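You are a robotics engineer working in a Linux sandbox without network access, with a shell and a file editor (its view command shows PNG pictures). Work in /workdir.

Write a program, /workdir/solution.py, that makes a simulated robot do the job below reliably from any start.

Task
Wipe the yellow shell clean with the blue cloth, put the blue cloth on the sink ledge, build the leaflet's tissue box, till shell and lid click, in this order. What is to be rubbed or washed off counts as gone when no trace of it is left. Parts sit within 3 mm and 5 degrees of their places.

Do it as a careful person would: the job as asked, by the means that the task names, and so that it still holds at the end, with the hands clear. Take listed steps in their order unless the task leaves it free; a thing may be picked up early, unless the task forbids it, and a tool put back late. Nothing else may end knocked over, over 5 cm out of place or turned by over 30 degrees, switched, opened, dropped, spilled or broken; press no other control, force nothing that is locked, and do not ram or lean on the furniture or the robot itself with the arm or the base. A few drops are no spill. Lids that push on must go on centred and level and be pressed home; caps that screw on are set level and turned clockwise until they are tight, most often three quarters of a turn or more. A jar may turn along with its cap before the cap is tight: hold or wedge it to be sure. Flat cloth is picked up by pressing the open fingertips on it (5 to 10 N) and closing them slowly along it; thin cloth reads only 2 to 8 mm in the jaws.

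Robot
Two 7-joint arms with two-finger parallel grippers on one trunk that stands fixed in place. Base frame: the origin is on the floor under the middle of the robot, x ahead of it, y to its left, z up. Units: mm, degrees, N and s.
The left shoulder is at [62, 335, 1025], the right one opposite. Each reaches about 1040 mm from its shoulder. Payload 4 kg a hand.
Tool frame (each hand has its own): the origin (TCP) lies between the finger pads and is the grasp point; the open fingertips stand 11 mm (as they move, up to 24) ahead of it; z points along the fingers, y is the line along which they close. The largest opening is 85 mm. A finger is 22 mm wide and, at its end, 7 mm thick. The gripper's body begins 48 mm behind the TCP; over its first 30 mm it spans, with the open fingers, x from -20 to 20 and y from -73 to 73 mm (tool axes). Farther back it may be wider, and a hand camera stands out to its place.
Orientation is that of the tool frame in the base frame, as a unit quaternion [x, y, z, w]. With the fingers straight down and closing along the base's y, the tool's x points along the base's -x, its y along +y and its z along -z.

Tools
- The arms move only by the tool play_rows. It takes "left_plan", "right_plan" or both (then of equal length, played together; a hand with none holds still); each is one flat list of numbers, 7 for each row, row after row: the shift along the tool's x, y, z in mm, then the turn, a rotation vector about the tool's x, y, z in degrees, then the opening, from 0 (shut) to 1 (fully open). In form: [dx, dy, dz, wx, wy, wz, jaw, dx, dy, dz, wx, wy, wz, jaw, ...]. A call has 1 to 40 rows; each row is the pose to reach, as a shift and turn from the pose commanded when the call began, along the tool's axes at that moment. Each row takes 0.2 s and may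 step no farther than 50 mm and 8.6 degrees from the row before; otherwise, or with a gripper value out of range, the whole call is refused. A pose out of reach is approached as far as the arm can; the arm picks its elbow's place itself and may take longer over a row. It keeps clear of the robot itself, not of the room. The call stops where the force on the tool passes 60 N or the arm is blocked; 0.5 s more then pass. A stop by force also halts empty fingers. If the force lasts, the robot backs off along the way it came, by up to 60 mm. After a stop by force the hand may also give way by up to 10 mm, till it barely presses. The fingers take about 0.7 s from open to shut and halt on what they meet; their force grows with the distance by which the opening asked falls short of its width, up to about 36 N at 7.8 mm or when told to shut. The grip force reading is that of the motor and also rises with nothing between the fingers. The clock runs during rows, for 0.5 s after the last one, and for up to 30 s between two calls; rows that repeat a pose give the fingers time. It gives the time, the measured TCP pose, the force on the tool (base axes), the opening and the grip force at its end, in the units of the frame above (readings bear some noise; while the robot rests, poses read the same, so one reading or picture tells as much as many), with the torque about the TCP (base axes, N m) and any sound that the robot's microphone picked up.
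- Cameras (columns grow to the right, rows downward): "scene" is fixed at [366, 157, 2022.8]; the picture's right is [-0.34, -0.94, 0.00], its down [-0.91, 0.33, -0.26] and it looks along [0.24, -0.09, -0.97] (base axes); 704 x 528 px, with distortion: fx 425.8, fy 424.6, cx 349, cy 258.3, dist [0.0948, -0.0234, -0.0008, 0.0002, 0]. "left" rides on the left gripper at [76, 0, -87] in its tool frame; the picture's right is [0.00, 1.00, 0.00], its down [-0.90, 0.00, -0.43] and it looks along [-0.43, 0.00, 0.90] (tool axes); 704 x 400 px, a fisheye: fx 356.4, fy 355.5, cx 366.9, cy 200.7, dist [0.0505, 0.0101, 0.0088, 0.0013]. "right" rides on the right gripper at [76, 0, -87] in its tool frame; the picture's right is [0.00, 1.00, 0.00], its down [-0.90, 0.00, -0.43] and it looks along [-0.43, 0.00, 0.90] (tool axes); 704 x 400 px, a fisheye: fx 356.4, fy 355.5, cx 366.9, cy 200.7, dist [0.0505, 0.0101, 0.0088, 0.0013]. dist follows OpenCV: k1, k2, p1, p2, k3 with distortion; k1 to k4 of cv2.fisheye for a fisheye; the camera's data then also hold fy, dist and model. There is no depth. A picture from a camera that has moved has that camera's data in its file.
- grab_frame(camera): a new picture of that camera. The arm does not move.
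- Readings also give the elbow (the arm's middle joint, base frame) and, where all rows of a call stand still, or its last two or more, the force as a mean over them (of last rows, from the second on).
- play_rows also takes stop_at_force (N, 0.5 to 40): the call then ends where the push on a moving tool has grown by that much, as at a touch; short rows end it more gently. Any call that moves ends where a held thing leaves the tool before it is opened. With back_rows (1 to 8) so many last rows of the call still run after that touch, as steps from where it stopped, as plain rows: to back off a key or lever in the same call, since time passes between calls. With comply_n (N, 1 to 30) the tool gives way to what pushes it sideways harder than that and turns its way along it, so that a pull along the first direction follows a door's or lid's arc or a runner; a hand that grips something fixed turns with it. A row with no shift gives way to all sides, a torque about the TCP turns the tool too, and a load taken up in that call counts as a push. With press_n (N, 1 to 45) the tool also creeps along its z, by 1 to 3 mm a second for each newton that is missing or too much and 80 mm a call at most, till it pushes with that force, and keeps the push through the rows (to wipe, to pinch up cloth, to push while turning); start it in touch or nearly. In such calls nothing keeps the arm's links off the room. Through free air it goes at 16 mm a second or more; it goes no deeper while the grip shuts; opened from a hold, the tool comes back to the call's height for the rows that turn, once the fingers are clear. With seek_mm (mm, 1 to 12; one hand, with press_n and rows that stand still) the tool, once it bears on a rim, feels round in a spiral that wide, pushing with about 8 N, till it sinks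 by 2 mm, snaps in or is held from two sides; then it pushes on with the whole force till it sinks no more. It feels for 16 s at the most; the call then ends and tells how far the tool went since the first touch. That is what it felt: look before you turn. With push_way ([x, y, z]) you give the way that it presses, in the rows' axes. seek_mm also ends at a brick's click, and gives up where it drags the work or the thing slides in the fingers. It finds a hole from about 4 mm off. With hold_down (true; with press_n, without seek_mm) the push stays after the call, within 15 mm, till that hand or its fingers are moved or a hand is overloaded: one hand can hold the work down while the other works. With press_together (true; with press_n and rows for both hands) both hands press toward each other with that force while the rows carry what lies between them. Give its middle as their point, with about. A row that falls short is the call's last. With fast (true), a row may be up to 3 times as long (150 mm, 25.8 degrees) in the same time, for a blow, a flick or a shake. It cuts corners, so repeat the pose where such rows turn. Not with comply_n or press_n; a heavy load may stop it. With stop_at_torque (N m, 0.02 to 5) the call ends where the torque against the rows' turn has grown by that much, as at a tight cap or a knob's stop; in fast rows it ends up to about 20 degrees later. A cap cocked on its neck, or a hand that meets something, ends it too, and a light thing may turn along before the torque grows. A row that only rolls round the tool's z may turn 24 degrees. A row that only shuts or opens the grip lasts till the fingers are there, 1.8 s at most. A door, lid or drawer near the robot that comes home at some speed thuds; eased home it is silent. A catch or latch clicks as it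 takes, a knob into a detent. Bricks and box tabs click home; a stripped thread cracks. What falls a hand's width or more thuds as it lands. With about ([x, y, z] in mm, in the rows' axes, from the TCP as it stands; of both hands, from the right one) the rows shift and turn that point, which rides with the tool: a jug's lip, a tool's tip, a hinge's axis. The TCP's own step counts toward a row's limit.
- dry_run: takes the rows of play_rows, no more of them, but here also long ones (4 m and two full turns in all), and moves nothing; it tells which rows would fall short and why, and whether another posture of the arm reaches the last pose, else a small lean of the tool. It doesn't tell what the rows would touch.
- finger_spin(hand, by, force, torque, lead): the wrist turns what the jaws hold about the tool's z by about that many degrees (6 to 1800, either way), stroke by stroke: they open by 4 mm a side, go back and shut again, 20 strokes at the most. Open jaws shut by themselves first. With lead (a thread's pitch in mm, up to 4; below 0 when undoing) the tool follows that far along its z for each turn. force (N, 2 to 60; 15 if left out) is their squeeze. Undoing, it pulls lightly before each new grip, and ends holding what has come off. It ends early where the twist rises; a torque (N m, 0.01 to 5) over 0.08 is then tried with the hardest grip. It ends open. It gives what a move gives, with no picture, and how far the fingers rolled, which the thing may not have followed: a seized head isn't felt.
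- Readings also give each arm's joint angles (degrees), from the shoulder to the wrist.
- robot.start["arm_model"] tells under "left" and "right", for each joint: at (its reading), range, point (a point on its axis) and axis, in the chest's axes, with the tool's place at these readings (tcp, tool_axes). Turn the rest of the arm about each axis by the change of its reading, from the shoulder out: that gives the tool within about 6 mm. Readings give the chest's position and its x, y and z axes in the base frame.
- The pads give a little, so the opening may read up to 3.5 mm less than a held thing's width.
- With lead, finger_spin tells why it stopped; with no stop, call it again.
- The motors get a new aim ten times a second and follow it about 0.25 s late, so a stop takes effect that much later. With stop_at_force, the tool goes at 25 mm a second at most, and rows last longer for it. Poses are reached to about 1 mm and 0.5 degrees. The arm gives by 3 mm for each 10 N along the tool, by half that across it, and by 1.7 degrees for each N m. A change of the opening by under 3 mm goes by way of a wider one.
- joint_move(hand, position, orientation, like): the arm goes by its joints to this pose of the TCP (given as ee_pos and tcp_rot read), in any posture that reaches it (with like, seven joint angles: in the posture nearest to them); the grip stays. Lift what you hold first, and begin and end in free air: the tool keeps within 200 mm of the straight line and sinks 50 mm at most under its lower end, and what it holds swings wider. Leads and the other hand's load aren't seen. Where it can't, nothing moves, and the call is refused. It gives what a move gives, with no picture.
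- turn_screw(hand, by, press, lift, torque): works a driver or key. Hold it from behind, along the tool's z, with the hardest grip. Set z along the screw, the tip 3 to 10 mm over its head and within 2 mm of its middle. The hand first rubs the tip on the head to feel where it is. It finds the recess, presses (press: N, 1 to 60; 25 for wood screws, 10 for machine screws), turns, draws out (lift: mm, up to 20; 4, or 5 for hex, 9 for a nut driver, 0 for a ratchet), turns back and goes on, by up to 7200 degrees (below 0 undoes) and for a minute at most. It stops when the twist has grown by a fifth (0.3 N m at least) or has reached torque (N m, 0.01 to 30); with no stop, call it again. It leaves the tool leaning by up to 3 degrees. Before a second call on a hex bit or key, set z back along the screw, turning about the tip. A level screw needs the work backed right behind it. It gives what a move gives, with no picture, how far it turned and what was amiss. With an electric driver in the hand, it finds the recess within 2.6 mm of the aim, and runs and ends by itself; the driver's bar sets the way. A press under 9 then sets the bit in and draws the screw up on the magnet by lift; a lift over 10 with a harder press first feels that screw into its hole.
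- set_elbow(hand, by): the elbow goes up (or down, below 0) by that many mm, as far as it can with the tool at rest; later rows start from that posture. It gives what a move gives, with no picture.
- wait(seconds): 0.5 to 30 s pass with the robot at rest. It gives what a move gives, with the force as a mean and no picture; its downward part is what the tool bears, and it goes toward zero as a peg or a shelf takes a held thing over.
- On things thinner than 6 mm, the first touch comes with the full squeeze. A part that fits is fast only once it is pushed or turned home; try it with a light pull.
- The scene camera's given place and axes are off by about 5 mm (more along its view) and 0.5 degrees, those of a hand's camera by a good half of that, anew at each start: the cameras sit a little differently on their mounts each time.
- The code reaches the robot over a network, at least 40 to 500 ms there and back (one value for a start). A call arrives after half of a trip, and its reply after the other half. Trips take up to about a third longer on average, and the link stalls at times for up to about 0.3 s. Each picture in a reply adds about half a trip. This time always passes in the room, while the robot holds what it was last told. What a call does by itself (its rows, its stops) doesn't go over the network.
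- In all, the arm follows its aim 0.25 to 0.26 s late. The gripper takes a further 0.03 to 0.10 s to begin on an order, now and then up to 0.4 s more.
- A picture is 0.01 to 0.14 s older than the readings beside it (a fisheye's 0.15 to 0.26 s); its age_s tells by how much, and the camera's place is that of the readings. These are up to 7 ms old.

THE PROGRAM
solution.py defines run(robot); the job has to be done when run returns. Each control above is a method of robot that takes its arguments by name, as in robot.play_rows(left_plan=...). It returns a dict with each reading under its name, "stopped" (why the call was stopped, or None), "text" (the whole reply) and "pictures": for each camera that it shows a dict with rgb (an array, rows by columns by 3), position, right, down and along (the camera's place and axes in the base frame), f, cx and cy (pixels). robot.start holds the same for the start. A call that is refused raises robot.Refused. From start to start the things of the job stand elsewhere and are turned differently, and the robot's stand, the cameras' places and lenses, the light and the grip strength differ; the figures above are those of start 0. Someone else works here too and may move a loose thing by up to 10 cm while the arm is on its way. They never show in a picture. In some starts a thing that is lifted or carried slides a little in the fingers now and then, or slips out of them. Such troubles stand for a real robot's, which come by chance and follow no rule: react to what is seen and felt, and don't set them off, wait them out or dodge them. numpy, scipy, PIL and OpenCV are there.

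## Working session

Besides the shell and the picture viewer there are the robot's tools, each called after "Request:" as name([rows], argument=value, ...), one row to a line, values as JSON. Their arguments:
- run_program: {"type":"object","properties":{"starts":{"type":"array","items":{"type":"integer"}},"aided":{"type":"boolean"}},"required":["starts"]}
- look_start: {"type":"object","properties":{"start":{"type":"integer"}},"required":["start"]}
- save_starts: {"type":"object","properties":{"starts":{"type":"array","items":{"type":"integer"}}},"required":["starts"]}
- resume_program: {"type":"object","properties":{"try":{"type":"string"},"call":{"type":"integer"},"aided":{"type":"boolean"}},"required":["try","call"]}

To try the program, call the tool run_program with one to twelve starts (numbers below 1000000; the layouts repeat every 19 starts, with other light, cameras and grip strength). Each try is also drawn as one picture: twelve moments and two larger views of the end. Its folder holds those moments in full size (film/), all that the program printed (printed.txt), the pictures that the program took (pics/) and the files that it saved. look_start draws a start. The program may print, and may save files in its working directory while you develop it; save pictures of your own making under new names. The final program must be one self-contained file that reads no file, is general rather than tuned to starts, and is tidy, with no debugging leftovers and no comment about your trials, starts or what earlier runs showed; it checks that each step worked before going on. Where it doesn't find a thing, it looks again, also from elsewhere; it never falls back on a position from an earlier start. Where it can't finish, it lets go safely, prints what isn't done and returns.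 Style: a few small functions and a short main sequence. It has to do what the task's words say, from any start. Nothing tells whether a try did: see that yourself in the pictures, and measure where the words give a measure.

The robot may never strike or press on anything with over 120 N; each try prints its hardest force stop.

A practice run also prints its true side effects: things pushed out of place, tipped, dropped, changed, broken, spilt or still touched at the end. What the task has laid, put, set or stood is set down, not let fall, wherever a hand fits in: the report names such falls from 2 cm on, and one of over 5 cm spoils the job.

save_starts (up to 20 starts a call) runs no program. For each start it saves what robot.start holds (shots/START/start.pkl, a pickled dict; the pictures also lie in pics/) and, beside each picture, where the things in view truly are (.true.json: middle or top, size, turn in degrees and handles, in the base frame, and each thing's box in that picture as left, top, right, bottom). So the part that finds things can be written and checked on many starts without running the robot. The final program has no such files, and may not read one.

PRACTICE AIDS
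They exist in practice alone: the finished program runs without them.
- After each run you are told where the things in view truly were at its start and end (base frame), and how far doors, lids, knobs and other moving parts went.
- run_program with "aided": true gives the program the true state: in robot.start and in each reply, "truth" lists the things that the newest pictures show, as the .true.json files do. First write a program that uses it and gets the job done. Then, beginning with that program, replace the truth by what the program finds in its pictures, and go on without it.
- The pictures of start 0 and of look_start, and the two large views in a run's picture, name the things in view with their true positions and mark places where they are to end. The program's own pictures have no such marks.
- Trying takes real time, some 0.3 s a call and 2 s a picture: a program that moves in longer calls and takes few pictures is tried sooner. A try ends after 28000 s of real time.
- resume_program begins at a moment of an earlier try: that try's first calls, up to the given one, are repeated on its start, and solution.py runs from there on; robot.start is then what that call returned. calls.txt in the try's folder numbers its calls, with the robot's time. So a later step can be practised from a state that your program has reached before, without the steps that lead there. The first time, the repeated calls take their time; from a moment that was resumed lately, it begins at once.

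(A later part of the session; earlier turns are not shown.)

```bash
cd /workdir; cat src/b_vision.py
```

```text
# ---------------------------------------------------------------- seeing

def chroma(rgb):
    log = np.log(rgb.astype(np.float32) + 25)
    return log[..., ::2] - log[..., 1:2]


def likeness(colour, wanted):
    return np.exp(-((colour - wanted) ** 2).sum(-1) / (0.04 + 0.45 * norm(wanted)) ** 2)


class Camera:
    """A hand's camera: its pose on the tool and the chroma that it gives to the grey counter."""

    def __init__(self, picture, tool):
        pose = shift(*picture['position'])
        u, _, v = np.linalg.svd(np.array([picture[k] for k in ('right', 'down', 'along')]).T)
        pose[:3, :3] = u @ v
        self.mount, self.white = inv(tool) @ pose, np.zeros(2, np.float32)


class View:
    """A picture from a hand's fisheye camera. Pixels are complex: column + 1j * row."""

    def __init__(self, picture, camera, tool, opening):
        self.camera, self.tool = camera, tool
        self.rgb = cv2.GaussianBlur(picture['rgb'].astype(np.float32), (0, 0), 0.7)
        self.focus = picture['f'], 1j * picture['fy'], picture['cx'] + 1j * picture['cy']
        self.lens = np.r_[picture['dist'][::-1], 1].tolist()
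        self.clear = np.zeros(self.rgb.shape[:2], np.uint8)
        self.clear[3:-3, 3:-3] = 1
        inner, tip = opening / 2 - 1, fingertip(opening) + 1
        finger = (inner, tip), (inner + 10, tip), (inner, -45), (opening / 4 + 55, -45)
        for side in (-1, 1):
            self.hide(apply(tool, np.array([(x, side * y, z) for x in (-12, 12) for y, z in finger])))

    def hide(self, points):
        """Leaves out of account what lies behind a body with these corners."""
        pixels = self.project(points)
        cv2.fillConvexPoly(self.clear, cv2.convexHull(np.int32(np.c_[pixels.real, pixels.imag])), 0)

    def without(self, bodies):
        view = copy.copy(self)
        view.clear = self.clear.copy()
        for points in bodies:
            view.hide(points)
        return view

    def project(self, points):
        seen = apply(inv(self.tool @ self.camera.mount), points).astype(np.float32)
        x, y, z = np.moveaxis(seen, -1, 0)
        radius = np.hypot(x, y) + 1e-6
        angle = np.minimum(np.arctan2(radius, z), 1.5)
        scale = angle / radius * np.polyval(self.lens, angle ** 2)
        return scale * x * self.focus[0] + scale * y * self.focus[1] + self.focus[2]

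    def shows(self, points):
        return lookup(self.clear, self.project(points)).mean()

    def colours(self, pixels):
        return cv2.remap(self.rgb, np.float32(pixels.real), np.float32(pixels.imag),
                         cv2.INTER_CUBIC, borderMode=cv2.BORDER_REPLICATE).clip(0)

    def tinted(self, rgb, colour):
        return likeness(chroma(rgb) - self.camera.white, colour)

    def trace(self, edges, poses):
        """Where edges fall in the picture, their normals there, and which of them show."""
        pixels = self.project(apply(poses, edges[:, 0]))
        way = self.project(apply(poses, edges[:, 0] + edges[:, 1])) - pixels
        sight = apply(inv(poses), (self.tool @ self.camera.mount)[None, :3, 3]) - edges[:, 0]
        outline = (sight * edges[:, 2]).sum(-1) * (sight * edges[:, 3]).sum(-1) < 0
        return pixels, 1j * way / (abs(way) + 1e-9), outline & (lookup(self.clear, pixels) > 0)

    def grain(self, blur):
        """The direction of the picture's edges about each pixel, as a doubled angle."""
        tones = np.dstack([chroma(self.rgb), 0.6 * np.log(self.rgb.mean(2) + 30)])
        slope = (cv2.Sobel(tones, -1, 1, 0) + 1j * cv2.Sobel(tones, -1, 0, 1)) / 8
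        square = (slope ** 2).sum(-1)
        square /= abs(square) + 0.02 ** 2
        soft = cv2.GaussianBlur(np.dstack([square.real, square.imag, abs(square)]), (0, 0), blur)
        return (soft[..., 0] + 1j * soft[..., 1]) / (soft[..., 2] + 0.5 / blur)

    def match(self, part, pose, reach):
        """The picture's edge next to each edge point of the part, with a weight for each."""
        pixels, normal, shown = self.trace(part.edges, pose)
        outside = self.project(apply(pose, part.edges[:, [0, 2, 3]].sum(1))) - pixels
        normal *= np.where((outside * normal.conj()).real < 0, -1, 1)
        steps = np.arange(-2 * reach - 2, 2 * reach + 2.1, 0.25)
        profile = sum(self.colours(pixels[:, None] + normal[:, None] * (steps + aside))
                      for aside in (-1j, 0, 1j)) / 3
        change = profile[:, 11:-5] - profile[:, 5:-11]
        slope = norm(change - 0.6 * change.mean(2, keepdims=True), axis=2) / self.rgb.mean()
        tint, steps = self.tinted(profile, part.colour), steps[8:-8]
        peak = (slope > np.roll(slope, 1, 1)) & (slope >= np.roll(slope, -1, 1))
        peak[:, [0, -1]] = False
        merit = (peak * slope / (slope + 0.08) * (0.15 + (tint[:, :-16] - tint[:, 16:]).clip(0))
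                 * np.exp(-0.5 * (steps / reach) ** 2))
        best = np.clip(merit.argmax(1), 1, len(steps) - 2)
        before, top, after = (slope[np.arange(len(best)), best + i] for i in (-1, 0, 1))
        fine = np.clip((after - before) / np.maximum(2 * top - before - after, 1e-9), -1, 1) / 8
        weight = shown * merit.any(1) * np.clip(top / 0.03 - 0.5, 0, 1)
        return pixels + normal * (steps[best] + fine), normal, weight


def lookup(image, pixels):
    rows = np.clip(pixels.imag + 0.5, 0, image.shape[0] - 1).astype(int)
    return image[rows, np.clip(pixels.real + 0.5, 0, image.shape[1] - 1).astype(int)]


# How far a fit may shift and turn a part along and about its own axes, then the camera.
SLIDING = (30, 30, 0, 0, 0, 20)
LEVEL = (30, 30, 5, 0, 0, 20)
LOOSE = (30, 30, 8, 6, 6, 20)
HELD = (1.5, 0.3, 5, 0, 1.5, 0.3)
HELD_ASKEW = (1.5, 2, 5, 3, 1.5, 0.3)
MOUNT = (5, 5, 10, 1, 1, 1)


def fit(part, views, guess, freedom, reaches=(6, 4, 2.5, 1.5, 1)):
    """Lays the part's edges on those of the pictures; twelve freedoms also calibrate the camera."""
    camera, mount = views[0].camera, views[0].camera.mount
    free = np.flatnonzero(freedom)
    stiffness = np.array(freedom, float)[free] ** -2
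    numbers = np.zeros(12)

    def errors(numbers, found):
        camera.mount = mount @ nudge(numbers[6:])
        points = apply(guess @ nudge(numbers[:6]), part.edges[:, 0])
        return np.concatenate([((view.project(points) - pixels) * normal.conj()).real * weight
                               for view, (pixels, normal, weight) in zip(views, found)])

    for reach in reaches:
        found = [view.match(part, guess @ nudge(numbers[:6]), reach) for view in views]
        error = errors(numbers, found)
        slopes = np.stack([(errors(numbers + d, found) - error) / 0.05
                           for d in 0.05 * np.eye(12)[free]], 1)
        for _ in range(3):
            trust = slopes.T / (1 + (2.5 * error / reach) ** 2)
            numbers[free] -= np.linalg.solve(trust @ slopes + np.diag(stiffness),
                                             trust @ error + stiffness * numbers[free])
            error = errors(numbers, found)
    return guess @ nudge(numbers[:6])


def agreement(part, views, pose):
    """The share of the part's edges that the pictures bear out; its ends count as much as its sides."""
    kinds = np.array([abs(part.edges[:, 1, 0]) > 0.7, abs(part.edges[:, 1, 0]) <= 0.7], float)
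    borne_out, shown = 1, 4
    for view in views:
        pixels, _, visible = view.trace(part.edges, pose)
        found, _, weight = view.match(part, pose, 1.5)
        borne_out += kinds @ (weight * (abs(found - pixels) < 1.2))
        shown += kinds @ visible
    return np.sqrt(np.prod(borne_out / shown))


def best_fit(part, views, guesses, freedom):
    fits = [fit(part, views, guess, freedom) for guess in guesses]
    return max(fits, key=lambda pose: agreement(part, views, pose))


def along_grain(edges, views, poses, blur):
    """How well edges follow the pictures' grain, for each of many poses."""
    total, count = np.zeros((2, len(poses)))
    for view in views:
        grain = view.grain(blur)
        for chunk in np.array_split(np.arange(len(poses)), len(poses) // 2000 + 1):
            pixels, normal, shown = view.trace(edges, poses[chunk])
            total[chunk] += (shown * (lookup(grain, pixels) * normal.conj() ** 2).real).sum(1)
            count[chunk] += shown.sum(1)
    return total / (count + 8)


def in_colour(part, views, poses, blur):
    """How well the pictures show the part's colour, for each of many poses."""
    total, count = np.zeros((2, len(poses)))
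    points = apply(poses, part.patch[:, 0])
    for view in views:
        tint = cv2.dilate(view.tinted(view.rgb, part.colour), np.ones((blur + 1, blur + 1)))
        pixels = view.project(points)
        total += lookup(view.clear * tint, pixels).sum(1)
        count += lookup(view.clear, pixels).sum(1)
    return total / (count + 2)


def search(part, views, low, high, heights, slant):
    """The likeliest pose of a part between two corners of the counter, from coarse to fine."""
    rows = grid(*(np.arange(a, b, 10) for a, b in zip(low, high)), heights, part.yaws).reshape(-1, 4)
    edges = part.edges if part.name == POT.name else part.edges[::len(part.edges) // 56 + 1]
    dice = np.random.default_rng(0)
    rounds = (5, (9, 9, 1, 8), 200, 4), (3, (12, 12, 1, 15), 60, 2), (2, (25, 25, 20, 45), 6, 0)
    for blur, cell, keep, spread in rounds:
        colour = in_colour(part, views, level_poses(rows) @ slant, blur)
        rows, colour = (a[np.argsort(-colour)[:15000]] for a in (rows, colour))
        grain = along_grain(edges, views, level_poses(rows) @ slant, blur)
        rows = rows[np.argsort(-grain * np.sqrt(colour))]
        rows = rows[np.sort(np.unique(rows // cell, axis=0, return_index=True)[1])[:keep]]
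        if spread:
            rows = np.repeat(rows, 30, 0) + dice.normal(size=(30 * keep, 4)) * spread * [1, 1, 0, 0.8]
    return best_fit(part, views, level_poses(rows) @ slant, LOOSE)


def right_face(part, views, pose):
    """Whether pack or shell shows the colour that it should; their outlines are much the same all round."""
    return in_colour(part, views, pose[None], 2)[0] >= {PACK.name: 0.4, SHELL.name: 0.6}.get(part.name, 0)


def oriented(part, views, pose):
    """The pose, turned so that the base's ring or the shell's grooves are at +x."""
    if part.sign is None:
        return pose
    both = np.array([pose, pose @ turn(z=180)])
    return both[along_grain(part.sign, views, both, 2).argmax()]


def cloth_in(view):
    """A level pose in the thick of the blue cloth, with y along it, or None."""
    points = grid(*(c + np.arange(-400, 400, 4) for c in view.tool[:2, 3]), [COUNTER + 8])[:, :, 0]
    pixels = view.project(points)
    blue = (chroma(view.colours(pixels)) - view.camera.white)[..., 1] * lookup(view.clear, pixels)
    blue = cv2.GaussianBlur(np.float32(blue * (points[..., 1] < 100)), (0, 0), 2)
    depth = cv2.distanceTransform(np.uint8(blue > max(blue.max() / 2, 0.12)), cv2.DIST_L2, 5)
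    if depth.max() < 6.5:
        return None
    _, blobs = cv2.connectedComponents(np.uint8(depth > 2))
    blob = blobs == blobs.flat[depth.argmax()]
    across = np.linalg.eigh(np.cov(points[blob][:, :2].T))[1][:, 0]
    middle = np.average(points[blob], 0, depth[blob] ** 2)
    return shift(*middle) @ turn(z=np.degrees(np.arctan(across[1] / (across[0] + 1e-9))))


def darkness(view, points):
    """How much darker than round about, both across and upward, each point of a grid looks."""
    pixels = view.project(points)
    tone = cv2.blur(np.log(view.colours(pixels).mean(2) + 10), (1, 7))
    upward, across = (cv2.morphologyEx(tone, cv2.MORPH_BLACKHAT, np.ones(size))
                      for size in ((35, 1), (1, 17)))
    dark = np.minimum(upward, across)
    return cv2.dilate(dark * lookup(view.clear, pixels), np.ones((3, 3)))


def marks_in(views, face):
    """The points of the shell's -y wall that are dark from every side, unlike its reflections."""
    points = grid(np.arange(-88, 89), [-36], np.arange(7, 73))[:, 0]
    return points[np.min([darkness(view, apply(face, points)) for view in views], 0) > 0.11]
```

```bash
cd /workdir; cat src/c_arm.py; sed -n 1,330p src/d_job.py
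```

```text
# ---------------------------------------------------------------- moving

WRIST, REACH = 309.5, 722.0      # from the TCP back to the wrist; from the shoulder to the wrist
CLEAR = COUNTER + 115            # nothing on the work area stands as high as this


class Arm:
    def __init__(self, robot, side):
        self.robot, self.side, self.reading = robot, side, robot.start
        self.sign = 1 if side == 'left' else -1
        self.shoulder = np.array([60.0, 330 * self.sign, 1025])
        self.rest = shift(380, 400 * self.sign, 1120) @ DOWN
        self.camera = Camera(robot.start['pictures'][side], self.pose)
        self.opening, self.clicks = 85, 0      # clicks: tabs heard to snap in, less those that popped out
        self.load, self.held = None, None      # what the hand carries, and its pose in the tool

    def read(self, name):
        return np.array(self.reading[f'{self.side}_{name}'], float)

    @property
    def pose(self):
        pose = shift(*self.read('ee_pos'))
        pose[:3, :3] = Rotation.from_quat(self.read('tcp_rot')).as_matrix()
        return pose

    def wrist(self, pose):
        return pose[:3, 3] - WRIST * pose[:3, 2] - self.shoulder

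    def excess(self, pose):
        """By how much a pose is out of reach."""
        return norm(self.wrist(pose)) - REACH

    def heading(self, pose):
        x, y, _ = self.wrist(pose)
        return np.degrees(np.arctan2(y, x))

    def twist(self, pose):
        """The roll of the wrist at a pose."""
        return (yaw_of(pose @ DOWN) - self.heading(pose) + 180) % 360 - 180

    def handier(self, pose):
        """The pose or its half turn, whichever twists the wrist less."""
        return min(pose, pose @ turn(z=180), key=lambda p: abs(self.twist(p)))

    def leaned(self, pose, pivot=None):
        """The pose, leaned outward about a point till it is in reach."""
        pivot = pose[:3, 3] if pivot is None else pivot[:3, 3]
        for _ in range(60):
            if self.excess(pose) <= 0:
                break
            axis = turn(z=self.heading(pose))[:3, 1]
            pose = shift(*pivot) @ turn(*-axis) @ shift(*-pivot) @ pose
        return pose

    def facing(self, point, gap, pitch=0):
        """The pose that sets the camera a gap from a point; at a pitch of 25 it looks down."""
        return self.leaned(point @ DOWN @ turn(y=pitch) @ shift(0.43 * gap - 76, 0, 87 - 0.9 * gap), point)

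    def take_reply(self, reply):
        self.reading = reply
        for sound in re.findall('snap|click|pop', ''.join(re.findall('(?m)^heard.*', reply['text']))):
            self.clicks += -1 if sound == 'pop' else 1
        if self.load and (self.read('grip_width') < 1 or 'left the tool' in (reply['stopped'] or '')):
            place = None if self.load is CLOTH else shift(*self.pose[:2, 3], COUNTER)
            self.load = None
            raise Setback('it slipped out of the fingers', place)
        return reply['stopped']

    def play(self, rows, **options):
        plan = {f'{self.side}_plan': np.ravel(rows).astype(float).tolist()}
        return self.take_reply(self.robot.play_rows(**plan, **options))

    def follow(self, goals, step=30, still=0, **options):
        """Goes through poses in straight lines; tells what stopped it, if anything."""
        start = last = self.pose
        path = []
        for goal in goals:
            offset, angles = goal[:3, 3] - last[:3, 3], rotvec(inv(last) @ goal)
            shares = np.linspace(0, 1, int(max(norm(offset) / step, norm(angles) / 8)) + 2)[1:]
            path += [shift(*offset * s) @ last @ turn(*angles * s) for s in shares]
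            last = goal
        path += [last] * still
        for i in range(0, len(path), 40):
            steps = [inv(start) @ pose for pose in path[i:i + 40]]
            stop = self.play([[*s[:3, 3], *rotvec(s), self.opening / 85] for s in steps], **options)
            if stop:
                return stop
            start = start @ steps[-1]

    def feel(self, goal, force=4, step=4):
        """Goes slowly toward a pose; tells whether it touched something on the way."""
        return bool(self.follow([goal], step, stop_at_force=force))

    def rise(self, height, step=15):
        self.follow([self.leaned(shift(z=height) @ self.pose)], step)

    def back_off(self, length):
        self.follow([self.leaned(self.pose @ shift(z=-length))], 15)

    def route(self, goal, height):
        """Poses up to a height, across and down to a goal, rolling the wrist the way that it can go."""
        def numbers(pose):
            yaw = self.heading(pose) + self.twist(pose)
            return np.r_[pose[:3, 3], rotvec(pose @ DOWN @ turn(z=-yaw))[:2], yaw]

        start, end = numbers(self.pose), numbers(goal)
        corners = [start, *(np.r_[n[:2], max(n[2], height), n[3:]] for n in (start, end)), end]
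        path = [start]
        for a, b in zip(corners, corners[1:]):
            count = int(np.ceil(max(norm((b - a)[:3]) / 29, norm((b - a)[3:]) / 7.5)))
            path += [*np.linspace(a, b, count + 1)[1:]]
        return np.array([shift(*n[:3]) @ turn(*n[3:5]) @ turn(z=n[5]) @ DOWN for n in path])

    def take(self, route):
        path = [self.leaned(pose) for pose in route]
        if self.follow(path) or distance(self.pose, route[-1]) > 25:
            raise Setback('the arm did not get there')

    def travel(self, goal, height=CLEAR + 25):
        self.take(self.route(goal, height))

    def settle(self, goal):
        """Takes out the last millimetre that the joints' friction leaves."""
        for _ in range(6):
            offset, angles = goal[:3, 3] - self.pose[:3, 3], rotvec(inv(self.pose) @ goal)
            aside = norm(offset[:2]) + 1.5 * abs(angles[2])
            if aside < 0.5 and abs(offset[2]) < 1.5 and norm(angles) < 0.6:
                return
            self.follow([shift(*0.7 * offset) @ self.pose @ turn(*0.7 * angles)], still=3)

    def unfold(self):
        """Takes the rest pose, in the posture from which the work area is reached."""
        like = [-self.sign * self.heading(self.rest), 25, 0, 75, 0, 80, -self.sign * self.twist(self.rest)]
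        self.take_reply(self.robot.joint_move(hand=self.side, position=self.rest[:3, 3].tolist(),
                                              orientation=[1.0, 0.0, 0.0, 0.0], like=like))

    def park(self):
        if distance(self.pose, self.rest) > 30:
            self.travel(self.rest)

    def grip(self, opening):
        """Opens or shuts the jaws; gives the width that they then read."""
        self.opening, self.load = opening, None
        self.play([[0, 0, 0, 0, 0, 0, opening / 85]])
        return self.read('grip_width')

    def press(self, force):
        self.play([[0, 0, 0, 0, 0, 0, self.opening / 85]] * 5, press_n=force)

    def ease(self):
        """Takes the push off what the hand has pressed on."""
        for _ in range(4):
            push = self.read('wrist_force')[2]
            if push > 3:
                self.rise(0.35 * push)

    def look(self, pose=None):
        """A view from a pose, or from where the hand is."""
        if pose is not None:
            self.travel(pose)
        self.take_reply(self.robot.wait(seconds=0.8))
        picture = self.robot.grab_frame(camera=self.side)['pictures'][self.side]
        return View(picture, self.camera, self.pose, float(self.read('grip_width')))


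# ---------------------------------------------------------------- planning

# Boxes, as their lowest and highest corners, that have to be free of other parts.
BUILD_ROOM = [((-112, -48, -300), (112, 48, 300)), ((-55, -82, 30), (90, 82, 300))]
WIPE_ROOM = [((-110, -130, -300), (110, 50, 300)), ((-120, -230, 30), (120, 0, 300)),
             ((-130, -290, 60), (130, 0, 300)), ((-130, 0, 30), (25, 112, 300))]
ROUND_ABOUT = (0, 0), (1.2, 0), (-1.2, 0), (0, 1.3), (0, -1.3), (2.4, 1), (-2.4, -1), (-1, 2.5), (1, -2.5)
NEVER = 99                       # the count of extra grasps for what cannot be done


def clearance(boxes, frames, points):
    """How near points come to boxes, for one frame or each of many; below zero inside."""
    local = apply(inv(frames), points)
    return np.min([np.maximum(low - local, local - high).max(-1).min(-1)
                   for low, high in np.array(boxes)], 0)


def hand_room(part, hold):
    """The boxes, in the tool's axes, that the fingers, the hand's body and its camera take up."""
    inner, outer = part.grip_at(hold).width / 2, part.grip_at(hold).jaws[0] / 2
    return [((-12, inner, -48), (12, outer + 14, 22)), ((-12, -outer - 14, -48), (12, -inner, 22)),
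            ((-20, inner, -48), (20, outer + 30, -18)), ((-20, -outer - 30, -48), (20, -inner, -18)),
            ((-22, -75, -120), (22, 75, -48)), ((0, -35, -130), (105, 35, -62))]


def askew(pose, hand):
    """The sine of the angle by which a hand closes out of a part's level."""
    return abs((inv(pose) @ hand)[2, 1])


def squared(grip, hold):
    """A part's pose in the tool, once the pads have centred it and turned it square."""
    off = grip @ hold
    return shift(off[0, 3], 0, off[2, 3]) @ turn(y=rotvec(off)[1]) @ inv(hold)


def rubbing(face, x, z, gap):
    """The cloth hand, slanting down at the shell's -y wall, its fingertips a gap from (x, z)."""
    return face @ shift(x, -36 - gap, z) @ turn(x=60) @ turn(z=90) @ DOWN @ shift(z=-24)


class Bench:
    """The two arms and what is known of the counter."""

    def __init__(self, robot):
        self.arms = self.left, self.right = Arm(robot, 'left'), Arm(robot, 'right')
        self.poses, self.homes, self.built = {}, {}, []
        self.overturned = {}      # by name: where a part lies that has proved to be upside down
        self.jammed = False
        self.ledge = self.cloth = self.low = self.high = None

    def use(self, arm):
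        """Gives the work area over to one arm."""
        self.other(arm).park()
        return arm

    def other(self, arm):
        return self.left if arm is self.right else self.right

    def nearest(self, pose):
        return min(self.arms, key=lambda arm: arm.excess(pose @ DOWN))

    def others(self, *parts):
        """Points all over the parts other than these."""
        names = [part.name for part in parts]
        return np.vstack([apply(pose, p.body) for p, pose in self.poses.items() if p.name not in names])

    def inside(self, bodies):
        """Whether a body, or each of many, lies within the work area."""
        return ((bodies[..., :2] > self.low + 12) & (bodies[..., :2] < self.high)).all((-1, -2))

    def fence(self):
        """Points that stand for whatever is behind the work area or toward the sink."""
        (front, right), (back, left) = self.low - 35, self.high + 35
        return np.vstack([np.linspace((back, right, CLEAR - 15), (*end, CLEAR - 15), 40)
                          for end in ((front, right), (back, left + 250))])

    def loose(self):
        """The parts that stand free on the counter."""
        return [part for part in (BASE, PACK, SHELL, POT) if part in self.poses and part not in self.built]

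    def fallen(self, part):
        """The twin as which a part lies, or None if it is upright."""
        return next((twin for twin in part.twins if twin in self.poses), None)

    def crowd(self, part, pose, hold):
        """The other parts that the hand would meet in taking one."""
        return [p for p, place in self.poses.items() if p.name != part.name
                and clearance(hand_room(part, hold), pose @ hold, apply(place, p.body)) < 1]

    def stands_free(self, part, pose):
        """Whether a part can be taken by its usual grip."""
        if part in (FRAME, LID):
            if distance(pose, self.homes[part]) < 8 and tilt_of(pose) < 4:
                return True
            _, y, z = apply(pose, part.body).max(0)
            if y > self.high[1] + 5 or z > COUNTER + part.size[2] + 5:
                return False
        if part.pinch is part.grip:
            return True
        if part.name == SHELL.name and askew(pose, self.nearest(pose).leaned(pose @ part.grip.holds[0])) > 0.3:
            return False
        return not any(self.crowd(part, pose, hold) for hold in part.grip.holds)

    def plan(self, part, start, goal, arms=None):
        """The best (arm, start, hold) to carry a part to a goal in one grasp, or None."""
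        options, holds = [], part.grip.holds
        if not self.stands_free(part, start):
            if goal[2, 3] > COUNTER + 3:
                return None
            holds = part.pinch.holds
        starts = [start @ turn(z=spin) for spin in part.spins]
        if part is POT and distance(start, goal) < 30:
            starts = [start @ turn(z=yaw_of(goal) - yaw_of(start))]
        least = max(self.nearest(start).excess(start @ shift(z=30) @ holds[0]), 0)
        for arm, pose, hold in ((a, p, h) for a in arms or self.arms for p in starts for h in holds):
            excess = arm.excess(shift(z=30) @ pose @ hold)
            if excess > least + 20:
                continue
            pick = arm.leaned(pose @ hold)
            place = goal @ inv(squared(inv(pick) @ pose, hold))
            twist = max(abs(arm.twist(pick)), abs(arm.twist(place)))
            stretch = arm.excess(shift(z=part.mouth + 15) @ place)
            if twist < 140 and stretch < -3:
                room = clearance(hand_room(part, hold), np.array([pick, place]), self.others(part))
                cost = (max(excess, -40) + max(stretch, -40) / 2 + max(twist - 70, 0) / 2
                        + 500 * askew(pose, pick) - 8 * room.clip(max=12).sum() - 15 * pick[2, 3])
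                options.append((cost, (arm, pose, hold)))
        return min(options, key=lambda option: option[0])[1] if options else None

    def detours(self, part, start, goal, arms=None):
        return 0 if self.plan(part, start, goal, arms) else 1

    def best_spot(self, part, room, detours, movable=(), aside=20, keep=None):
        """The place for a part that takes the fewest extra grasps, and what is in the way there.

        detours counts such grasps for a place; keep is a room, with its frame, to stay out of.
        """
        spots = level_poses(grid(*(np.arange(a, b, 15) for a, b in zip(self.low + 45, self.high)),
                                 [COUNTER], range(0, 360, 15 if part is not POT else 90)).reshape(-1, 4))
        bodies = apply(spots, part.body)
        usable = self.inside(bodies) & (clearance(*keep, bodies) > 8 if keep else True)
        spots, bodies = spots[usable], bodies[usable]
        others = [p for p in self.poses if p.name != part.name]
        space = np.array([clearance(room, spots, apply(self.poses[p], p.body)) for p in others])
        costs = ([1.2 if p in movable else NEVER for p in others] @ (space < 0)
                 + norm(spots[:, :2, 3] - (self.low[0] + 140, aside), axis=1) / 900
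                 - np.where(space < 0, 25, space).min(0).clip(max=25) / 50)
        for p in {PACK, SHELL}.intersection(others).difference(self.built):
            costs += 0.5 * (clearance(p.room, self.poses[p], bodies) < 0)
        cost, best = NEVER / 2, None
        for i in np.argsort(costs):
            if costs[i] >= cost - 0.2:
                break
            cost, best = min((cost, best), (costs[i] + detours(spots[i]), i), key=lambda c: c[0])
        if best is None:
            raise GiveUp(f'there is no place for the {part.name}')
        return spots[best], [p for p, gap in zip(others, space[:, best]) if gap < 0]

    def move_aside(self, part, keep):
        detours = lambda spot: NEVER * self.detours(part, self.poses[part], spot)
        self.bring(part, self.best_spot(part, part.room, detours, keep=keep)[0])

    def free_spot(self, part, room, detours, aside=20):
        """A place for a part, cleared of what was in the way."""
        movable = self.loose()
        while True:
            spot, in_the_way = self.best_spot(part, room, detours, movable, aside)
            try:
                for other in in_the_way:
                    movable.remove(other)
                    self.persist(other, lambda: self.move_aside(other, (room, spot)))
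                return spot
            except GiveUp:
                continue

    # ------------------------------------------------------------ finding things

    def overview(self, arm, x, y, gap=430):
        point = shift(x, y, COUNTER)
        return self.use(arm).look(arm.facing(point @ turn(z=arm.heading(point @ DOWN) / 2), gap, 25))

    def find_cloth(self, near):
        for dx, dy in ((0, 0), (100, 0), (0, 220), (150, 260)):
            self.cloth = cloth_in(self.overview(self.right, near[0, 3] + dx, near[1, 3] + dy))
            if self.cloth is not None:
                return self.cloth
        raise GiveUp('the cloth is not to be seen')

    def overviews(self):
        """Views of the whole counter from the ledge to the parts board."""
        x, y = self.low
        return [self.overview(arm, x + dx, y + dy)
                for arm, dy in ((self.right, 170), (self.left, 600)) for dx in (130, 300)]

    def spot(self, shapes, views, middle, span):
        """Searches views round a point for a part in any of its shapes; tells whether it was there."""
        part, found = shapes[0], []
        heights = {0, 22 if part in (FRAME, LID) else 8}
        if self.built:
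            heights |= {22, 36, part.seat[2, 3]}
        leaning = [(shape, slant) for shape in shapes for slant in shape.slants if self.homes]
        for shape, slant in [(shape, np.eye(4)) for shape in shapes] + leaning:
            near, reach = middle, span
            if shape is DIVIDER and self.homes:
                near, reach = self.homes[DIVIDER][:2, 3], abs(self.homes[DIVIDER][:2, :2]) @ (45, 10)
            if shape is FALLEN_DIVIDER:
                views = [view.without([apply(self.poses[BASE], BASE.body)]) for view in views]
            pose = search(shape, views, near - reach, near + reach, [COUNTER + h for h in heights], slant)
            shown = max(view.shows(apply(pose, shape.body)) for view in views)
            if (shape is not FALLEN_DIVIDER or shown > 0.6) and right_face(shape, views, pose):
                found.append((agreement(shape, views, pose), shape, pose))
                if found[-1][0] > 0.8 and tilt_of(pose) < 10:
                    break
        share, shape, pose = max(found, key=lambda candidate: candidate[0], default=(0, None, None))
        if share < {DIVIDER: 0.62, FALLEN_DIVIDER: 0.75}.get(shape, 0.5):
            return False
        if shape is part and distance(pose, self.overturned.get(part.name, DOWN)) < 12:
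            shape, pose = part.twins[-1], pose @ shift(z=-part.twins[-1].lift)
        self.poses.pop(self.fallen(part), None)
        self.poses[part] = levelled(pose) @ turn(z=yaw_of(shape.tipping))
        self.poses[shape] = oriented(shape, views, pose if tilt_of(pose) > 4 else levelled(pose))
        return True

    def spot_anywhere(self, shapes, views):
        return self.spot(shapes, views, self.low + (240, 400), np.array([240, 480]))

    def find(self, part, near):
        """Looks for a part afresh, standing or fallen, near a pose first, then all over."""
        arm, middle = self.nearest(near), near[:2, 3]
        shapes = [part, *(twin for twin in part.twins if twin.lift is None)]
        for offsets in (((-20, -70), (30, 70)), ((-110, 30), (90, -30))):
            views = [self.overview(arm, *(middle + offset), 340) for offset in offsets]
            if self.spot(shapes, views, middle, 200):
                return
        if not self.spot_anywhere(shapes, self.overviews()):
            raise GiveUp(f'the {part.name} is not to be seen')

    def calibrate(self, arm):
        """Finds how the camera sits on the hand, from the shell seen at several turns of the wrist."""
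        top = shift(*self.poses[SHELL][:3, 3]) @ shift(z=SHELL.size[2])
        top = top @ turn(z=arm.heading(top @ DOWN))
        mount, pose = arm.camera.mount, on_counter(self.poses[SHELL])
        views = [self.use(arm).look(arm.facing(top @ shift(y=y) @ turn(z=yaw), gap, pitch))
                 for y, yaw, gap, pitch in ((0, 100, 240, 0), (90, 0, 230, 0), (0, 0, 290, 25),
                                            (-90, 0, 230, 0), (0, -100, 240, 0))]
        pose = fit(SHELL, views, pose, SLIDING + MOUNT, (14, 10, 7, 5, 3, 2, 1.5, 1, 1))
        if min(agreement(SHELL, [view], pose) for view in views) < 0.45:
            arm.camera.mount = mount
            raise Setback('the views of the shell disagree')
        self.poses[SHELL] = oriented(SHELL, views, pose)

    def survey(self):
        """Finds the cloth on its ledge and all parts, and sets the bounds of the work area."""
        for arm in self.arms:
            arm.unfold()
        self.ledge = shift(*self.find_cloth(shift(470, -440))[:3, 3]) @ shift(-4, -30)
        self.low = self.ledge[:2, 3] + (-53, 155)
        views = self.overviews()
        for view in views[1::2]:
            view.camera.white = np.median(chroma(view.rgb[60:300, 150:550]), (0, 1))
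        for part in (SHELL, BASE, PACK, POT, LID, FRAME, DIVIDER):
            near = self.poses[LID] if part is DIVIDER else shift(*self.low + (200, 350))
            if not (self.spot([part], views, near[:2, 3], 170) if part is DIVIDER
                    else self.spot_anywhere([part], views)):
                self.find(part, near)
            if part is SHELL:
                for arm in self.arms:
                    self.persist(SHELL, lambda: self.calibrate(arm))
        self.homes = dict(self.poses)
        self.high = np.array([self.low[0] + 420, self.homes[DIVIDER][1, 3] - 60])

    def locate(self, arm, part, hold):
        """Measures a part from across and from just above its grasp, where the hand then stays."""
        guess, things = self.poses[part], self.others(part)
        beside = things[norm(things[:, :2] - (guess @ hold)[:2, 3], axis=1) < 85, 2] - guess[2, 3]
        height = max([part.size[2] + 32, *beside + 25])
        above = shift(z=height - hold[2, 3]) @ hold
        over = levelled(guess) @ turn(z=yaw_of(hold @ DOWN) + 90)
        over = over @ shift(z=max(part.size[2] + 85, height + 25))
        views = [self.use(arm).look(arm.leaned(arm.handier(over @ DOWN) @ shift(10), guess))]
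        pose = fit(part, views, guess, SLIDING, (10, 6, 4, 2.5, 1.5))
        views.append(arm.look(arm.leaned(pose @ above, pose @ hold)))
        pose = best_fit(part, views, [pose, fit(part, views, pose, LEVEL)], LOOSE)
        level = fit(part, views, levelled(pose), LEVEL, (2.5, 1.5, 1))
        slight = tilt_of(pose) < (2.5 if part in PARTS else 8)
        if slight and agreement(part, views, level) > agreement(part, views, pose) - 0.15:
            pose = level
        if min(agreement(part, [view], pose) for view in views) < (0.4 if part is BASE else 0.45):
            raise Setback('it is not where it was')
        if not right_face(part, views, pose):
            raise Setback('it shows another face')
        if part is POT:
            pose = pose @ turn(z=yaw_of(guess) - yaw_of(pose))
        self.poses[part] = oriented(part, views, pose)
        return self.poses[part]

    def inspect(self, arm):
        """Measures the box as far as it is built; gives the views."""
        anchor = SHELL if SHELL in self.built else BASE
        within = (BASE, PACK, FRAME, SHELL, DIVIDER) if anchor is SHELL else (BASE,)
        for _ in range(3):
            guess = self.poses[anchor]
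            top = arm.handier(guess @ shift(z=anchor.size[2]) @ DOWN)
            views = [self.use(arm).look(arm.leaned(top @ shift(x, y, -105), top))
                     for x, y in ((20, -18), (-15, 18))]
            cover = [apply(pose, part.body) for part, pose in self.poses.items()
                     if part not in within and distance(pose, guess) < 160]
            bare = [view.without(cover) for view in views]
            pose = best_fit(anchor, bare, [guess @ shift(x) for x in range(-18, 19, 6)], SLIDING)
            found = agreement(anchor, bare, pose) > 0.55
            if not found:
                self.find(anchor, guess)
                pose = min(self.poses[anchor], self.poses[anchor] @ turn(z=180),
                           key=lambda either: abs(yaw_of(inv(guess) @ either)))
            self.poses.update({part: on_counter(pose) @ part.seat for part in self.built})
            if found:
                return views
        raise Setback('the box is not to be made out')

    def check_hold(self, arm):
        """Sees anew where the load is in the hand, since it may have slid down or be gripped askew."""
        if arm.load not in (BASE, DIVIDER):
            views, wide = [arm.look()], arm.read('grip_width') > arm.load.grip.width + 1.2
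            guesses = [shift(z=-z) @ arm.pose @ turn(x=roll) @ arm.held
                       for z in range(0, 36, 7) for roll in ((-9, 0, 9) if wide else (0,))]
            pose = best_fit(arm.load, views, guesses, HELD_ASKEW if wide else HELD)
            if agreement(arm.load, views, pose) > 0.5:
                arm.held = inv(arm.pose) @ pose
```

```bash
cd /workdir; sed -n 331,800p src/d_job.py
```

```text
    # ------------------------------------------------------------ handling parts

    def persist(self, part, step, done=lambda: False):
        """Repeats a step after each setback, with the hands clear and the things found again."""
        for attempt in range(8):
            try:
                return step()
            except Setback as setback:
                print(f'{part.name}: {setback}; trying again')
                if setback.dropped_at is not None:
                    self.poses[part] = setback.dropped_at
            self.let_go()
            with contextlib.suppress(Setback):
                if done():
                    return
                neighbours = [p for p in self.loose() if p is not part] if attempt % 2 else []
                for thing in [*neighbours, part]:
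                    self.find(thing, self.poses[thing])
        raise GiveUp(f'the {part.name} could not be handled')

    def let_go(self):
        """Puts back what the hands still hold, then opens and raises them."""
        for arm in sorted(self.arms, key=lambda arm: bool(arm.load)):
            with contextlib.suppress(Setback):
                if arm.load is CLOTH:
                    self.lay_cloth()
                elif arm.load:
                    self.set_down(arm, self.poses[arm.load])
            if arm.load:
                arm.load = None
                arm.feel(shift(z=COUNTER + 26 - arm.pose[2, 3]) @ arm.pose)
            if arm.opening < 85:
                arm.grip(min(arm.read('grip_width') + 6, 85))
                arm.back_off(max(CLEAR + 25 - arm.pose[2, 3], 40))
                arm.grip(85)

    def grasp(self, arm, part, pose, hold):
        """Closes the hand on a part from just above it; gives the part's pose in the tool."""
        grip, goal = part.grip_at(hold), arm.leaned(pose @ hold)
        above = goal @ shift(z=(part.size[2] + 32 - hold[2, 3]) / hold[2, 2])
        goal = shift(z=max(COUNTER + fingertip(grip.width) - 2.5 - goal[2, 3], 0)) @ goal
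        arm.grip(grip.jaws[0])
        if arm.feel(above, 6, 6):
            raise Setback('the fingers met something')
        arm.settle(above)
        if arm.feel(goal, 6, 6) and distance(arm.pose, goal) > 4:
            raise Setback('the fingers met something')
        arm.settle(goal)
        held = squared(inv(arm.pose) @ pose, hold)
        self.overturned.pop(part.name, None)
        if not max(grip.width - 2.5, 1) < arm.grip(0) < grip.width + 2.5 + 40 * askew(pose, goal):
            if grip is FRAME.pinch and arm.read('grip_width') < 1:
                self.overturned[part.name] = pose
            raise Setback('the grasp missed')
        return held

    def make_room(self, part, hold):
        """Moves away a tall neighbour that the hand would meet; tells whether there was one."""
        pose = self.poses[part]
        for other in self.crowd(part, pose, hold):
            if other in (SHELL, POT) and other not in self.built and part.name != POT.name:
                self.persist(other, lambda: self.move_aside(other, (part.room, pose)))
                return True
            if other is SHELL and SHELL in self.built and self.beside_box(pose):
                return self.slide_box()

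    def beside_box(self, pose):
        return clearance([(-BASE.size / 2, BASE.size / 2)], self.poses[BASE], on_counter(pose)[None, :3, 3]) > 5

    def slide_box(self):
        """Slides the box by its shell away from what lies beside it; tells whether it could."""
        box, things = self.poses[BASE], self.others(*self.built)
        steps = grid(range(-90, 91, 15), range(-90, 91, 15)).reshape(-1, 2)
        rooms = [clearance(BASE.room, np.array([shift(*step * s) @ box for s in (0, 0.3, 0.6, 1)]), things)
                 for step in steps]
        for step, room in sorted(zip(steps, rooms), key=lambda way: norm(way[0]) / 5 - min(way[1][-1], 50)):
            goal = shift(*step) @ box
            if room.argmin() or room[-1] < room[0] + 15 or not self.inside(apply(goal, BASE.body)):
                continue
            plan = self.plan(SHELL, self.poses[SHELL], goal @ SHELL.seat)
            if plan and self.reaches(goal):
                arm, _, hold = plan
                self.inspect(arm)
                arm.travel(shift(z=55) @ self.poses[SHELL] @ hold)
                self.grasp(arm, SHELL, self.poses[SHELL], hold)
                arm.follow([shift(*step) @ arm.pose], 8)
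                self.poses.update({part: shift(*step) @ self.poses[part] for part in self.built})
                self.release(arm, SHELL, self.poses[SHELL])
                return True

    def stage(self, part, goal, arms=None):
        """Puts a part on a free place from which one grasp takes it to a goal."""
        def detours(spot):
            start = spot if self.fallen(part) else self.poses[part]
            if self.detours(part, spot, goal, arms) or self.detours(part, start, spot):
                return NEVER
            taker = self.other(self.nearest(self.poses[part]))
            return self.detours(part, spot, spot, [taker]) if self.fallen(part) else 0

        self.bring(part, self.free_spot(part, part.room, detours))

    def fetch(self, part, goal, arms=None):
        """Picks a part up for a goal, by way of another place if need be; gives the arm."""
        into_box = goal[2, 3] > COUNTER + 3 and part in PARTS
        for _ in range(6):
            start, fallen = self.poses[part], self.fallen(part)
            if fallen and (part in (DIVIDER, POT) or not into_box) and self.plan(part, goal, goal):
                return self.hand_over(part, goal)
            plan = not fallen and self.plan(part, start, goal, arms)
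            if not plan:
                self.stage(part, goal, arms)
                continue
            arm, self.poses[part], hold = plan
            if self.make_room(part, hold):
                continue
            if into_box:
                self.inspect(arm)
            pose = self.locate(arm, part, hold)
            if part.lies_overturned(pose):
                self.overturned[part.name] = pose
                raise Setback('it lies upside down')
            if distance(pose, start) < 25 and abs(yaw_of(inv(plan[1]) @ pose)) < 20:
                arm.held, arm.load = self.grasp(arm, part, pose, hold), part
                arm.rise(45 if part is DIVIDER else 28, 7)
                return arm
        raise Setback('it keeps changing its place')

    def hand_over(self, part, goal):
        """One hand lifts a fallen part and holds it out; the other, which is given, takes it by its top."""
        fallen = self.fallen(part)
        givers = sorted(self.arms, key=lambda arm: arm.excess(self.poses[fallen] @ DOWN))
        first, second = (self.plan(part, goal, goal, [self.other(giver)]) for giver in givers)
        taker, _, hold = first or second
        giver = self.other(taker)
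        lean = tilt_of(fallen.tipping) / 2
        meeting = (shift(min(self.low[0] + 220, 690), 0, CLEAR + 1.3 * lean)
                   @ turn(x=-lean * giver.sign) @ turn(z=-90 * giver.sign))
        self.fetch(fallen, meeting, [giver])
        giver.travel(meeting @ inv(giver.held), meeting[2, 3])
        self.check_hold(giver)
        pose = max((giver.pose @ giver.held @ fallen.tipping @ turn(z=s) for s in (*part.spins, 180)),
                   key=lambda p: distance(p @ hold @ taker.camera.mount, giver.pose @ giver.camera.mount))
        taker.travel(pose @ hold @ shift(z=-80))
        taker.held, taker.load = self.grasp(taker, part, pose, hold), part
        giver.grip(fallen.grip.jaws[0])
        giver.back_off(80)
        giver.grip(85)
        giver.park()
        del self.poses[fallen]
        return taker

    def carry(self, arm, goal):
        """Takes the load to above a goal, no higher than the things along the way call for."""
        part, place = arm.load, goal @ inv(arm.held)
        route = self.use(arm).route(shift(z=arm.pose[2, 3] - place[2, 3]) @ place, 0)
        lifts = np.array([shift(z=z) for z in range(0, 160, 6)])
        tools, things = lifts[:, None] @ route, np.vstack([self.others(part), self.fence()])
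        hull = part.size * (0.5, 0.5, 0)
        room = np.min([clearance([(-hull, hull + (0, 0, 300))], tools @ arm.held, things),
                       clearance(hand_room(part, part.grip.holds[0]), tools, things) + 5,
                       apply(tools @ arm.held, part.body)[..., 2].min(-1) - COUNTER - 8], 0)
        need = maximum_filter1d((room < 25).cumprod(0).sum(0).clip(max=len(lifts) - 1), 3)
        arch = np.minimum(np.maximum.accumulate(need), np.maximum.accumulate(need[::-1])[::-1])
        arm.take(lifts[arch] @ route)
        self.check_hold(arm)

    def set_down(self, arm, goal):
        self.carry(arm, goal)
        place = goal @ inv(arm.held)
        if arm.feel(arm.leaned(shift(z=35) @ place), 4, 6):
            raise Setback('something is in the way')
        arm.feel(arm.leaned(shift(z=-12) @ place))
        self.release(arm, arm.load, goal)

    def release(self, arm, part, pose):
        arm.grip(min(part.grip.jaws[1], arm.read('grip_width') + 15))
        self.poses[part] = pose
        arm.rise(pose[2, 3] + part.size[2] + 40 - arm.pose[2, 3])
        arm.grip(85)

    def bring(self, part, goal):
        self.set_down(self.fetch(part, goal), goal)

    # ------------------------------------------------------------ wiping

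    def marks(self):
        """The dirtier long wall of the shell, as the turn that makes it -y, and the marks on it."""
        arm, found = self.nearest(self.poses[SHELL]), []
        for spin in (0, 180):
            face = self.poses[SHELL] @ turn(z=spin)
            views = [self.use(arm).look(arm.leaned(arm.handier(face @ shift(0, -y, z) @ DOWN),
                                                   face @ shift(z=40)))
                     for y, z in ((140, 160), (205, 150))]
            face = fit(SHELL, views, face, SLIDING)
            if agreement(SHELL, views, face) < 0.4:
                raise Setback('it is not where it was')
            found.append((turn(z=spin), marks_in(views, face)))
        return max(found, key=lambda wall: len(wall[1]))

    def pinch(self, face):
        """How the left hand reaches the shell's +y wall, leaning along it if need be; or None."""
        for pitch in range(0, 41, 5):
            hold = SHELL.pinch.holds[0] @ turn(y=pitch)
            if self.left.excess(shift(z=50) @ face @ hold) < -10:
                return hold

    def wiping_place(self, spin):
        def detours(face):
            hand, hold = rubbing(face, 0, 38, 80), self.pinch(face)
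            if (hold is None or not -80 < yaw_of(face) < 20 or hand[0, 3] < self.low[0] + 20
                    or not -400 < self.right.excess(hand) < -60):
                return NEVER
            return self.detours(SHELL, self.poses[SHELL], face @ spin) + (tilt_of(hold @ DOWN) / 45) ** 2

        return self.free_spot(SHELL, WIPE_ROOM, detours, -170)

    def present(self, spin):
        """Stands the shell where the left hand can hold it and the right one wipe the dirty wall."""
        face = self.wiping_place(spin)
        self.bring(SHELL, face @ spin)
        hold = spin @ self.pinch(face)
        pose = self.locate(self.left, SHELL, hold)
        if distance(pose, face) > 20 or abs(yaw_of(inv(face @ spin) @ pose)) > 20:
            raise Setback('it is not where it was put')
        self.grasp(self.left, SHELL, pose, hold)
        return pose @ spin

    def take_cloth(self):
        arm = self.right
        for _ in range(4):
            view = arm.look(arm.facing(self.cloth, 260, 15))
            cloth = cloth_in(view)
            if cloth is None:
                raise Setback('the cloth is not where it was')
            self.cloth = cloth
            arm.grip(51)
            arm.travel(arm.leaned(shift(z=50) @ cloth @ DOWN))
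            arm.feel(shift(z=-55) @ arm.pose, 3, 3)
            closing = np.r_[0.6, np.linspace(0.6, 0, 11), 0, 0]
            arm.play([[0, 0, 0, 0, 0, 0, jaw] for jaw in closing], press_n=8)
            arm.opening = 0
            arm.rise(60)
            if arm.read('grip_width') > 1.5:
                arm.load = CLOTH
                return
            arm.grip(85)
        raise Setback('the cloth did not come up')

    def rub(self, face, marks):
        arm = self.right
        low = np.min([*marks, (-30, 0, 30)], 0) - (20, 0, 2)
        high = np.max([*marks, (30, 0, 46)], 0) + (20, 0, 0)
        (left, _, bottom), (right, _, top) = np.clip([low, high], (-80, -99, 24), (80, 99, 60))
        arm.travel(rubbing(face, 0, 45, 100), CLEAR + 150)
        arm.follow([rubbing(face, 0, 38, 40)], 15)
        if not arm.feel(rubbing(face, 0, 38, -5), 5):
            raise Setback('the cloth did not touch it')
        middle = (bottom + top) / 2
        strokes = ((left, middle), (left, bottom), (right, bottom), (right, top), (left, top),
                   (left, middle), (right, middle), (0, middle))
        for _ in range(3):
            gap = -36 - (inv(face) @ arm.pose @ shift(z=24))[1, 3]
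            arm.follow([rubbing(face, x, z, gap) for x, z in strokes], 15, press_n=6,
                       push_way=(inv(arm.pose) @ face)[:3, 1].tolist())
        arm.follow([rubbing(face, 0, 45, 100)], 15)

    def lay_cloth(self):
        """Lays the hanging cloth along the ledge, foot first."""
        arm = self.right
        arm.travel(self.ledge @ shift(0, 45, 150) @ DOWN, CLEAR + 150)
        arm.follow([self.ledge @ shift(0, 40, 110) @ DOWN, self.ledge @ shift(0, -35, 50) @ DOWN], 12)
        arm.feel(self.ledge @ shift(0, -35, 24) @ DOWN, 3)
        arm.grip(50)
        arm.rise(100)
        arm.grip(85)

    def cloth_to_ledge(self):
        """Sees to it that the cloth lies on the ledge."""
        for _ in range(5):
            try:
                if self.right.load:
                    self.lay_cloth()
                x, y = (inv(self.ledge) @ self.find_cloth(self.ledge))[:2, 3]
                if abs(x) < 25 and abs(y) < 70:
                    return
                self.take_cloth()
            except Setback as setback:
                print(f'{CLOTH}: {setback}; trying again')
                self.let_go()
        raise GiveUp('the cloth would not stay on the ledge')

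    def wipe_wall(self, spin, marks):
        self.cloth_to_ledge()
        face = self.present(spin)
        self.take_cloth()
        self.rub(face, marks)
        self.left.grip(SHELL.pinch.jaws[0])
        self.left.rise(70)
        self.left.grip(85)
        self.left.park()
        self.cloth_to_ledge()

    def wipe_shell(self):
        spin, marks = self.persist(SHELL, self.marks)
        for _ in range(5):
            self.persist(SHELL, lambda: self.wipe_wall(spin, marks))
            spin, marks = self.persist(SHELL, self.marks)
            if not len(marks):
                return
        raise GiveUp('marks are left on the shell')

    # ------------------------------------------------------------ building

    def reaches(self, box, spare=0):
        """Whether the parts from the board can go into a box at this pose."""
        return all(self.plan(part, self.homes[part], shift(z=spare) @ box @ part.seat) for part in ON_BOARD)

    def building_place(self):
        def detours(box):
            if not self.reaches(box, 15):
                return NEVER
            return sum(self.detours(p, self.poses[p], box @ p.seat) for p in (BASE, PACK, SHELL, POT))

        box = self.poses[BASE]
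        if clearance(BUILD_ROOM, box, self.others(BASE)) > 3 and detours(box) < 2:
            return box
        return self.free_spot(BASE, BUILD_ROOM, detours)

    def place_base(self):
        box = self.building_place()
        if box is not self.poses[BASE]:
            self.bring(BASE, box)
        hold = inv(box) @ self.left.handier(box @ shift(z=18) @ DOWN)
        if not self.reaches(self.locate(self.left, BASE, hold)):
            raise Setback('it is out of reach')

    def clicked(self):
        """Whether one more part has clicked in than has been built in."""
        return self.left.clicks + self.right.clicks > sum(part.clicks for part in self.built)

    def click(self, arm):
        """Presses ever harder till the tabs click."""
        for force in (6, 10, 13, 16, 20, 25):
            if not self.clicked():
                arm.press(force)
        arm.ease()
        return self.clicked()

    def insert(self, arm, part):
        """Lowers a part into its seat, trying round about if it catches."""
        seat = self.poses[BASE] @ part.seat
        self.carry(arm, seat)
        for x, y in ROUND_ABOUT:
            goal = seat @ shift(x, y) @ inv(arm.held)
            if part is DIVIDER:
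                goal = shift(z=max(seat[2, 3] + 97 - goal[2, 3], 0)) @ goal
            over = shift(z=max(seat[2, 3] + part.mouth + 6, CLEAR - 25) - seat[2, 3]) @ goal
            if arm.pose[2, 3] > over[2, 3] + 20:
                arm.follow([shift(z=20) @ over], 15)
            mouth = shift(z=part.mouth + 5) @ goal
            if not arm.feel(mouth, 4, 6):
                arm.settle(mouth)
                arm.feel(shift(z=-3) @ goal, 4, 3 if part.mouth < 20 else 5)
            gap = arm.pose[2, 3] - goal[2, 3]
            if gap < {DIVIDER: 40, FRAME: 11, SHELL: 4.5, LID: 4.5}.get(part, 3):
                if not part.clicks or self.click(arm):
                    return
                self.overturned[part.name] = self.poses[part]
                arm.rise(part.mouth + 6, 5)
                raise Setback('it does not click')
            arm.rise(max(part.mouth + 6 - gap, 8), 5)
            self.check_hold(arm)
        self.jammed = True
        raise Setback('it would not go in')

    def square_stack(self, arm):
        """Lines the frame and the pack up in the middle of the base, between the fingers."""
        arm.grip(80)
        goal = self.poses[BASE] @ FRAME.seat @ shift(z=4) @ DOWN
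        goal = min(goal, goal @ turn(z=180), key=lambda pose: norm(rotvec(inv(arm.pose) @ pose)))
        arm.feel(goal)
        arm.settle(goal)
        arm.grip(53)

    def off_seat(self, part):
        return norm((self.poses[BASE] @ part.seat - self.poses[part])[:2, 3])

    def height_of(self, arm, point):
        """Feels with a shut finger how far above a point a top is."""
        goal = arm.handier(point @ DOWN) @ shift(z=-fingertip(0))
        arm.grip(0)
        arm.travel(shift(z=25) @ goal, 0)
        if arm.feel(shift(z=-6) @ goal, 4, 3):
            arm.press(6)
        height = arm.pose[2, 3] - goal[2, 3]
        arm.rise(40)
        arm.grip(85)
        return height

    def seated(self, part):
        """Whether a part that has been let go sits in its place."""
        if part.clicks:
            return self.clicked()
        if self.off_seat(part) > 30:
            return False
        arm = min(self.arms, key=lambda arm: distance(arm.pose, self.poses[BASE]))
        views = self.inspect(arm)
        seat = self.poses[BASE] @ part.seat
        if part is DIVIDER:
            return abs(self.height_of(arm, seat @ turn(z=-90) @ shift(5, 0, part.size[2]))) < 3
        guesses = [seat @ shift(x, y) for x in (0, -7, 7) for y in (0, -7, 7, -14, 14)]
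        pose = best_fit(part, views, guesses, SLIDING)
        off, lean = inv(seat) @ pose, inv(pose) @ fit(part, views, pose, LOOSE)
        seen = agreement(part, views, pose) > 0.55 and in_colour(part, views, pose[None], 2)[0] > 0.12
        square = abs(yaw_of(off)) < 4 and tilt_of(lean) < 4.5 and abs(lean[2, 3]) < 4.5
        return seen and norm(off[:2, 3]) < 2.5 and (square or part is POT)

    def mend_box(self, part):
        """After a setback, takes a part off the box and sets right what it has shifted there."""
        jammed, self.jammed = self.jammed, False
        on_box = self.off_seat(part) < 110 and self.poses[part][2, 3] > COUNTER + 4
        if part in (FRAME, SHELL, LID) and on_box:
            self.stage(part, self.poses[BASE] @ part.seat)
        below = self.built[-1]
        if below in (PACK, FRAME) and (jammed or not self.seated(below)):
            self.built.pop()
            self.find(below, self.poses[below])
            self.add(below, 1)

    def fit_in(self, part, again):
        if again:
            self.mend_box(part)
        arm = self.fetch(part, self.poses[BASE] @ part.seat)
        self.insert(arm, part)
        if part is FRAME:
            self.square_stack(arm)
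        self.release(arm, part, self.poses[BASE] @ part.seat)
        if not self.seated(part):
            raise Setback('it is not in its place')

    def add(self, part, tries=0):
        tries = itertools.count(tries)
        self.persist(part, lambda: self.fit_in(part, next(tries)),
                     lambda: part not in (PACK, FRAME) and self.seated(part))
        self.poses[part] = self.poses[BASE] @ part.seat
        self.built.append(part)

    def build(self):
        self.persist(BASE, self.place_base)
        self.built.append(BASE)
        for part in PARTS[1:]:
            self.add(part)


def run(robot):
    bench = Bench(robot)
    steps = [('finding the things', bench.survey), ('wiping the shell', bench.wipe_shell),
             ('putting the cloth on the ledge', bench.cloth_to_ledge), ('building the box', bench.build)]
    try:
        while steps:
            steps[0][1]()
            steps.pop(0)
    except Exception as reason:
        print(f'Stopped: {reason}. Not done: {", ".join(name for name, _ in steps)}.')
    with contextlib.suppress(Setback, robot.Refused):
        bench.let_go()
        for arm in bench.arms:
            arm.park()
```

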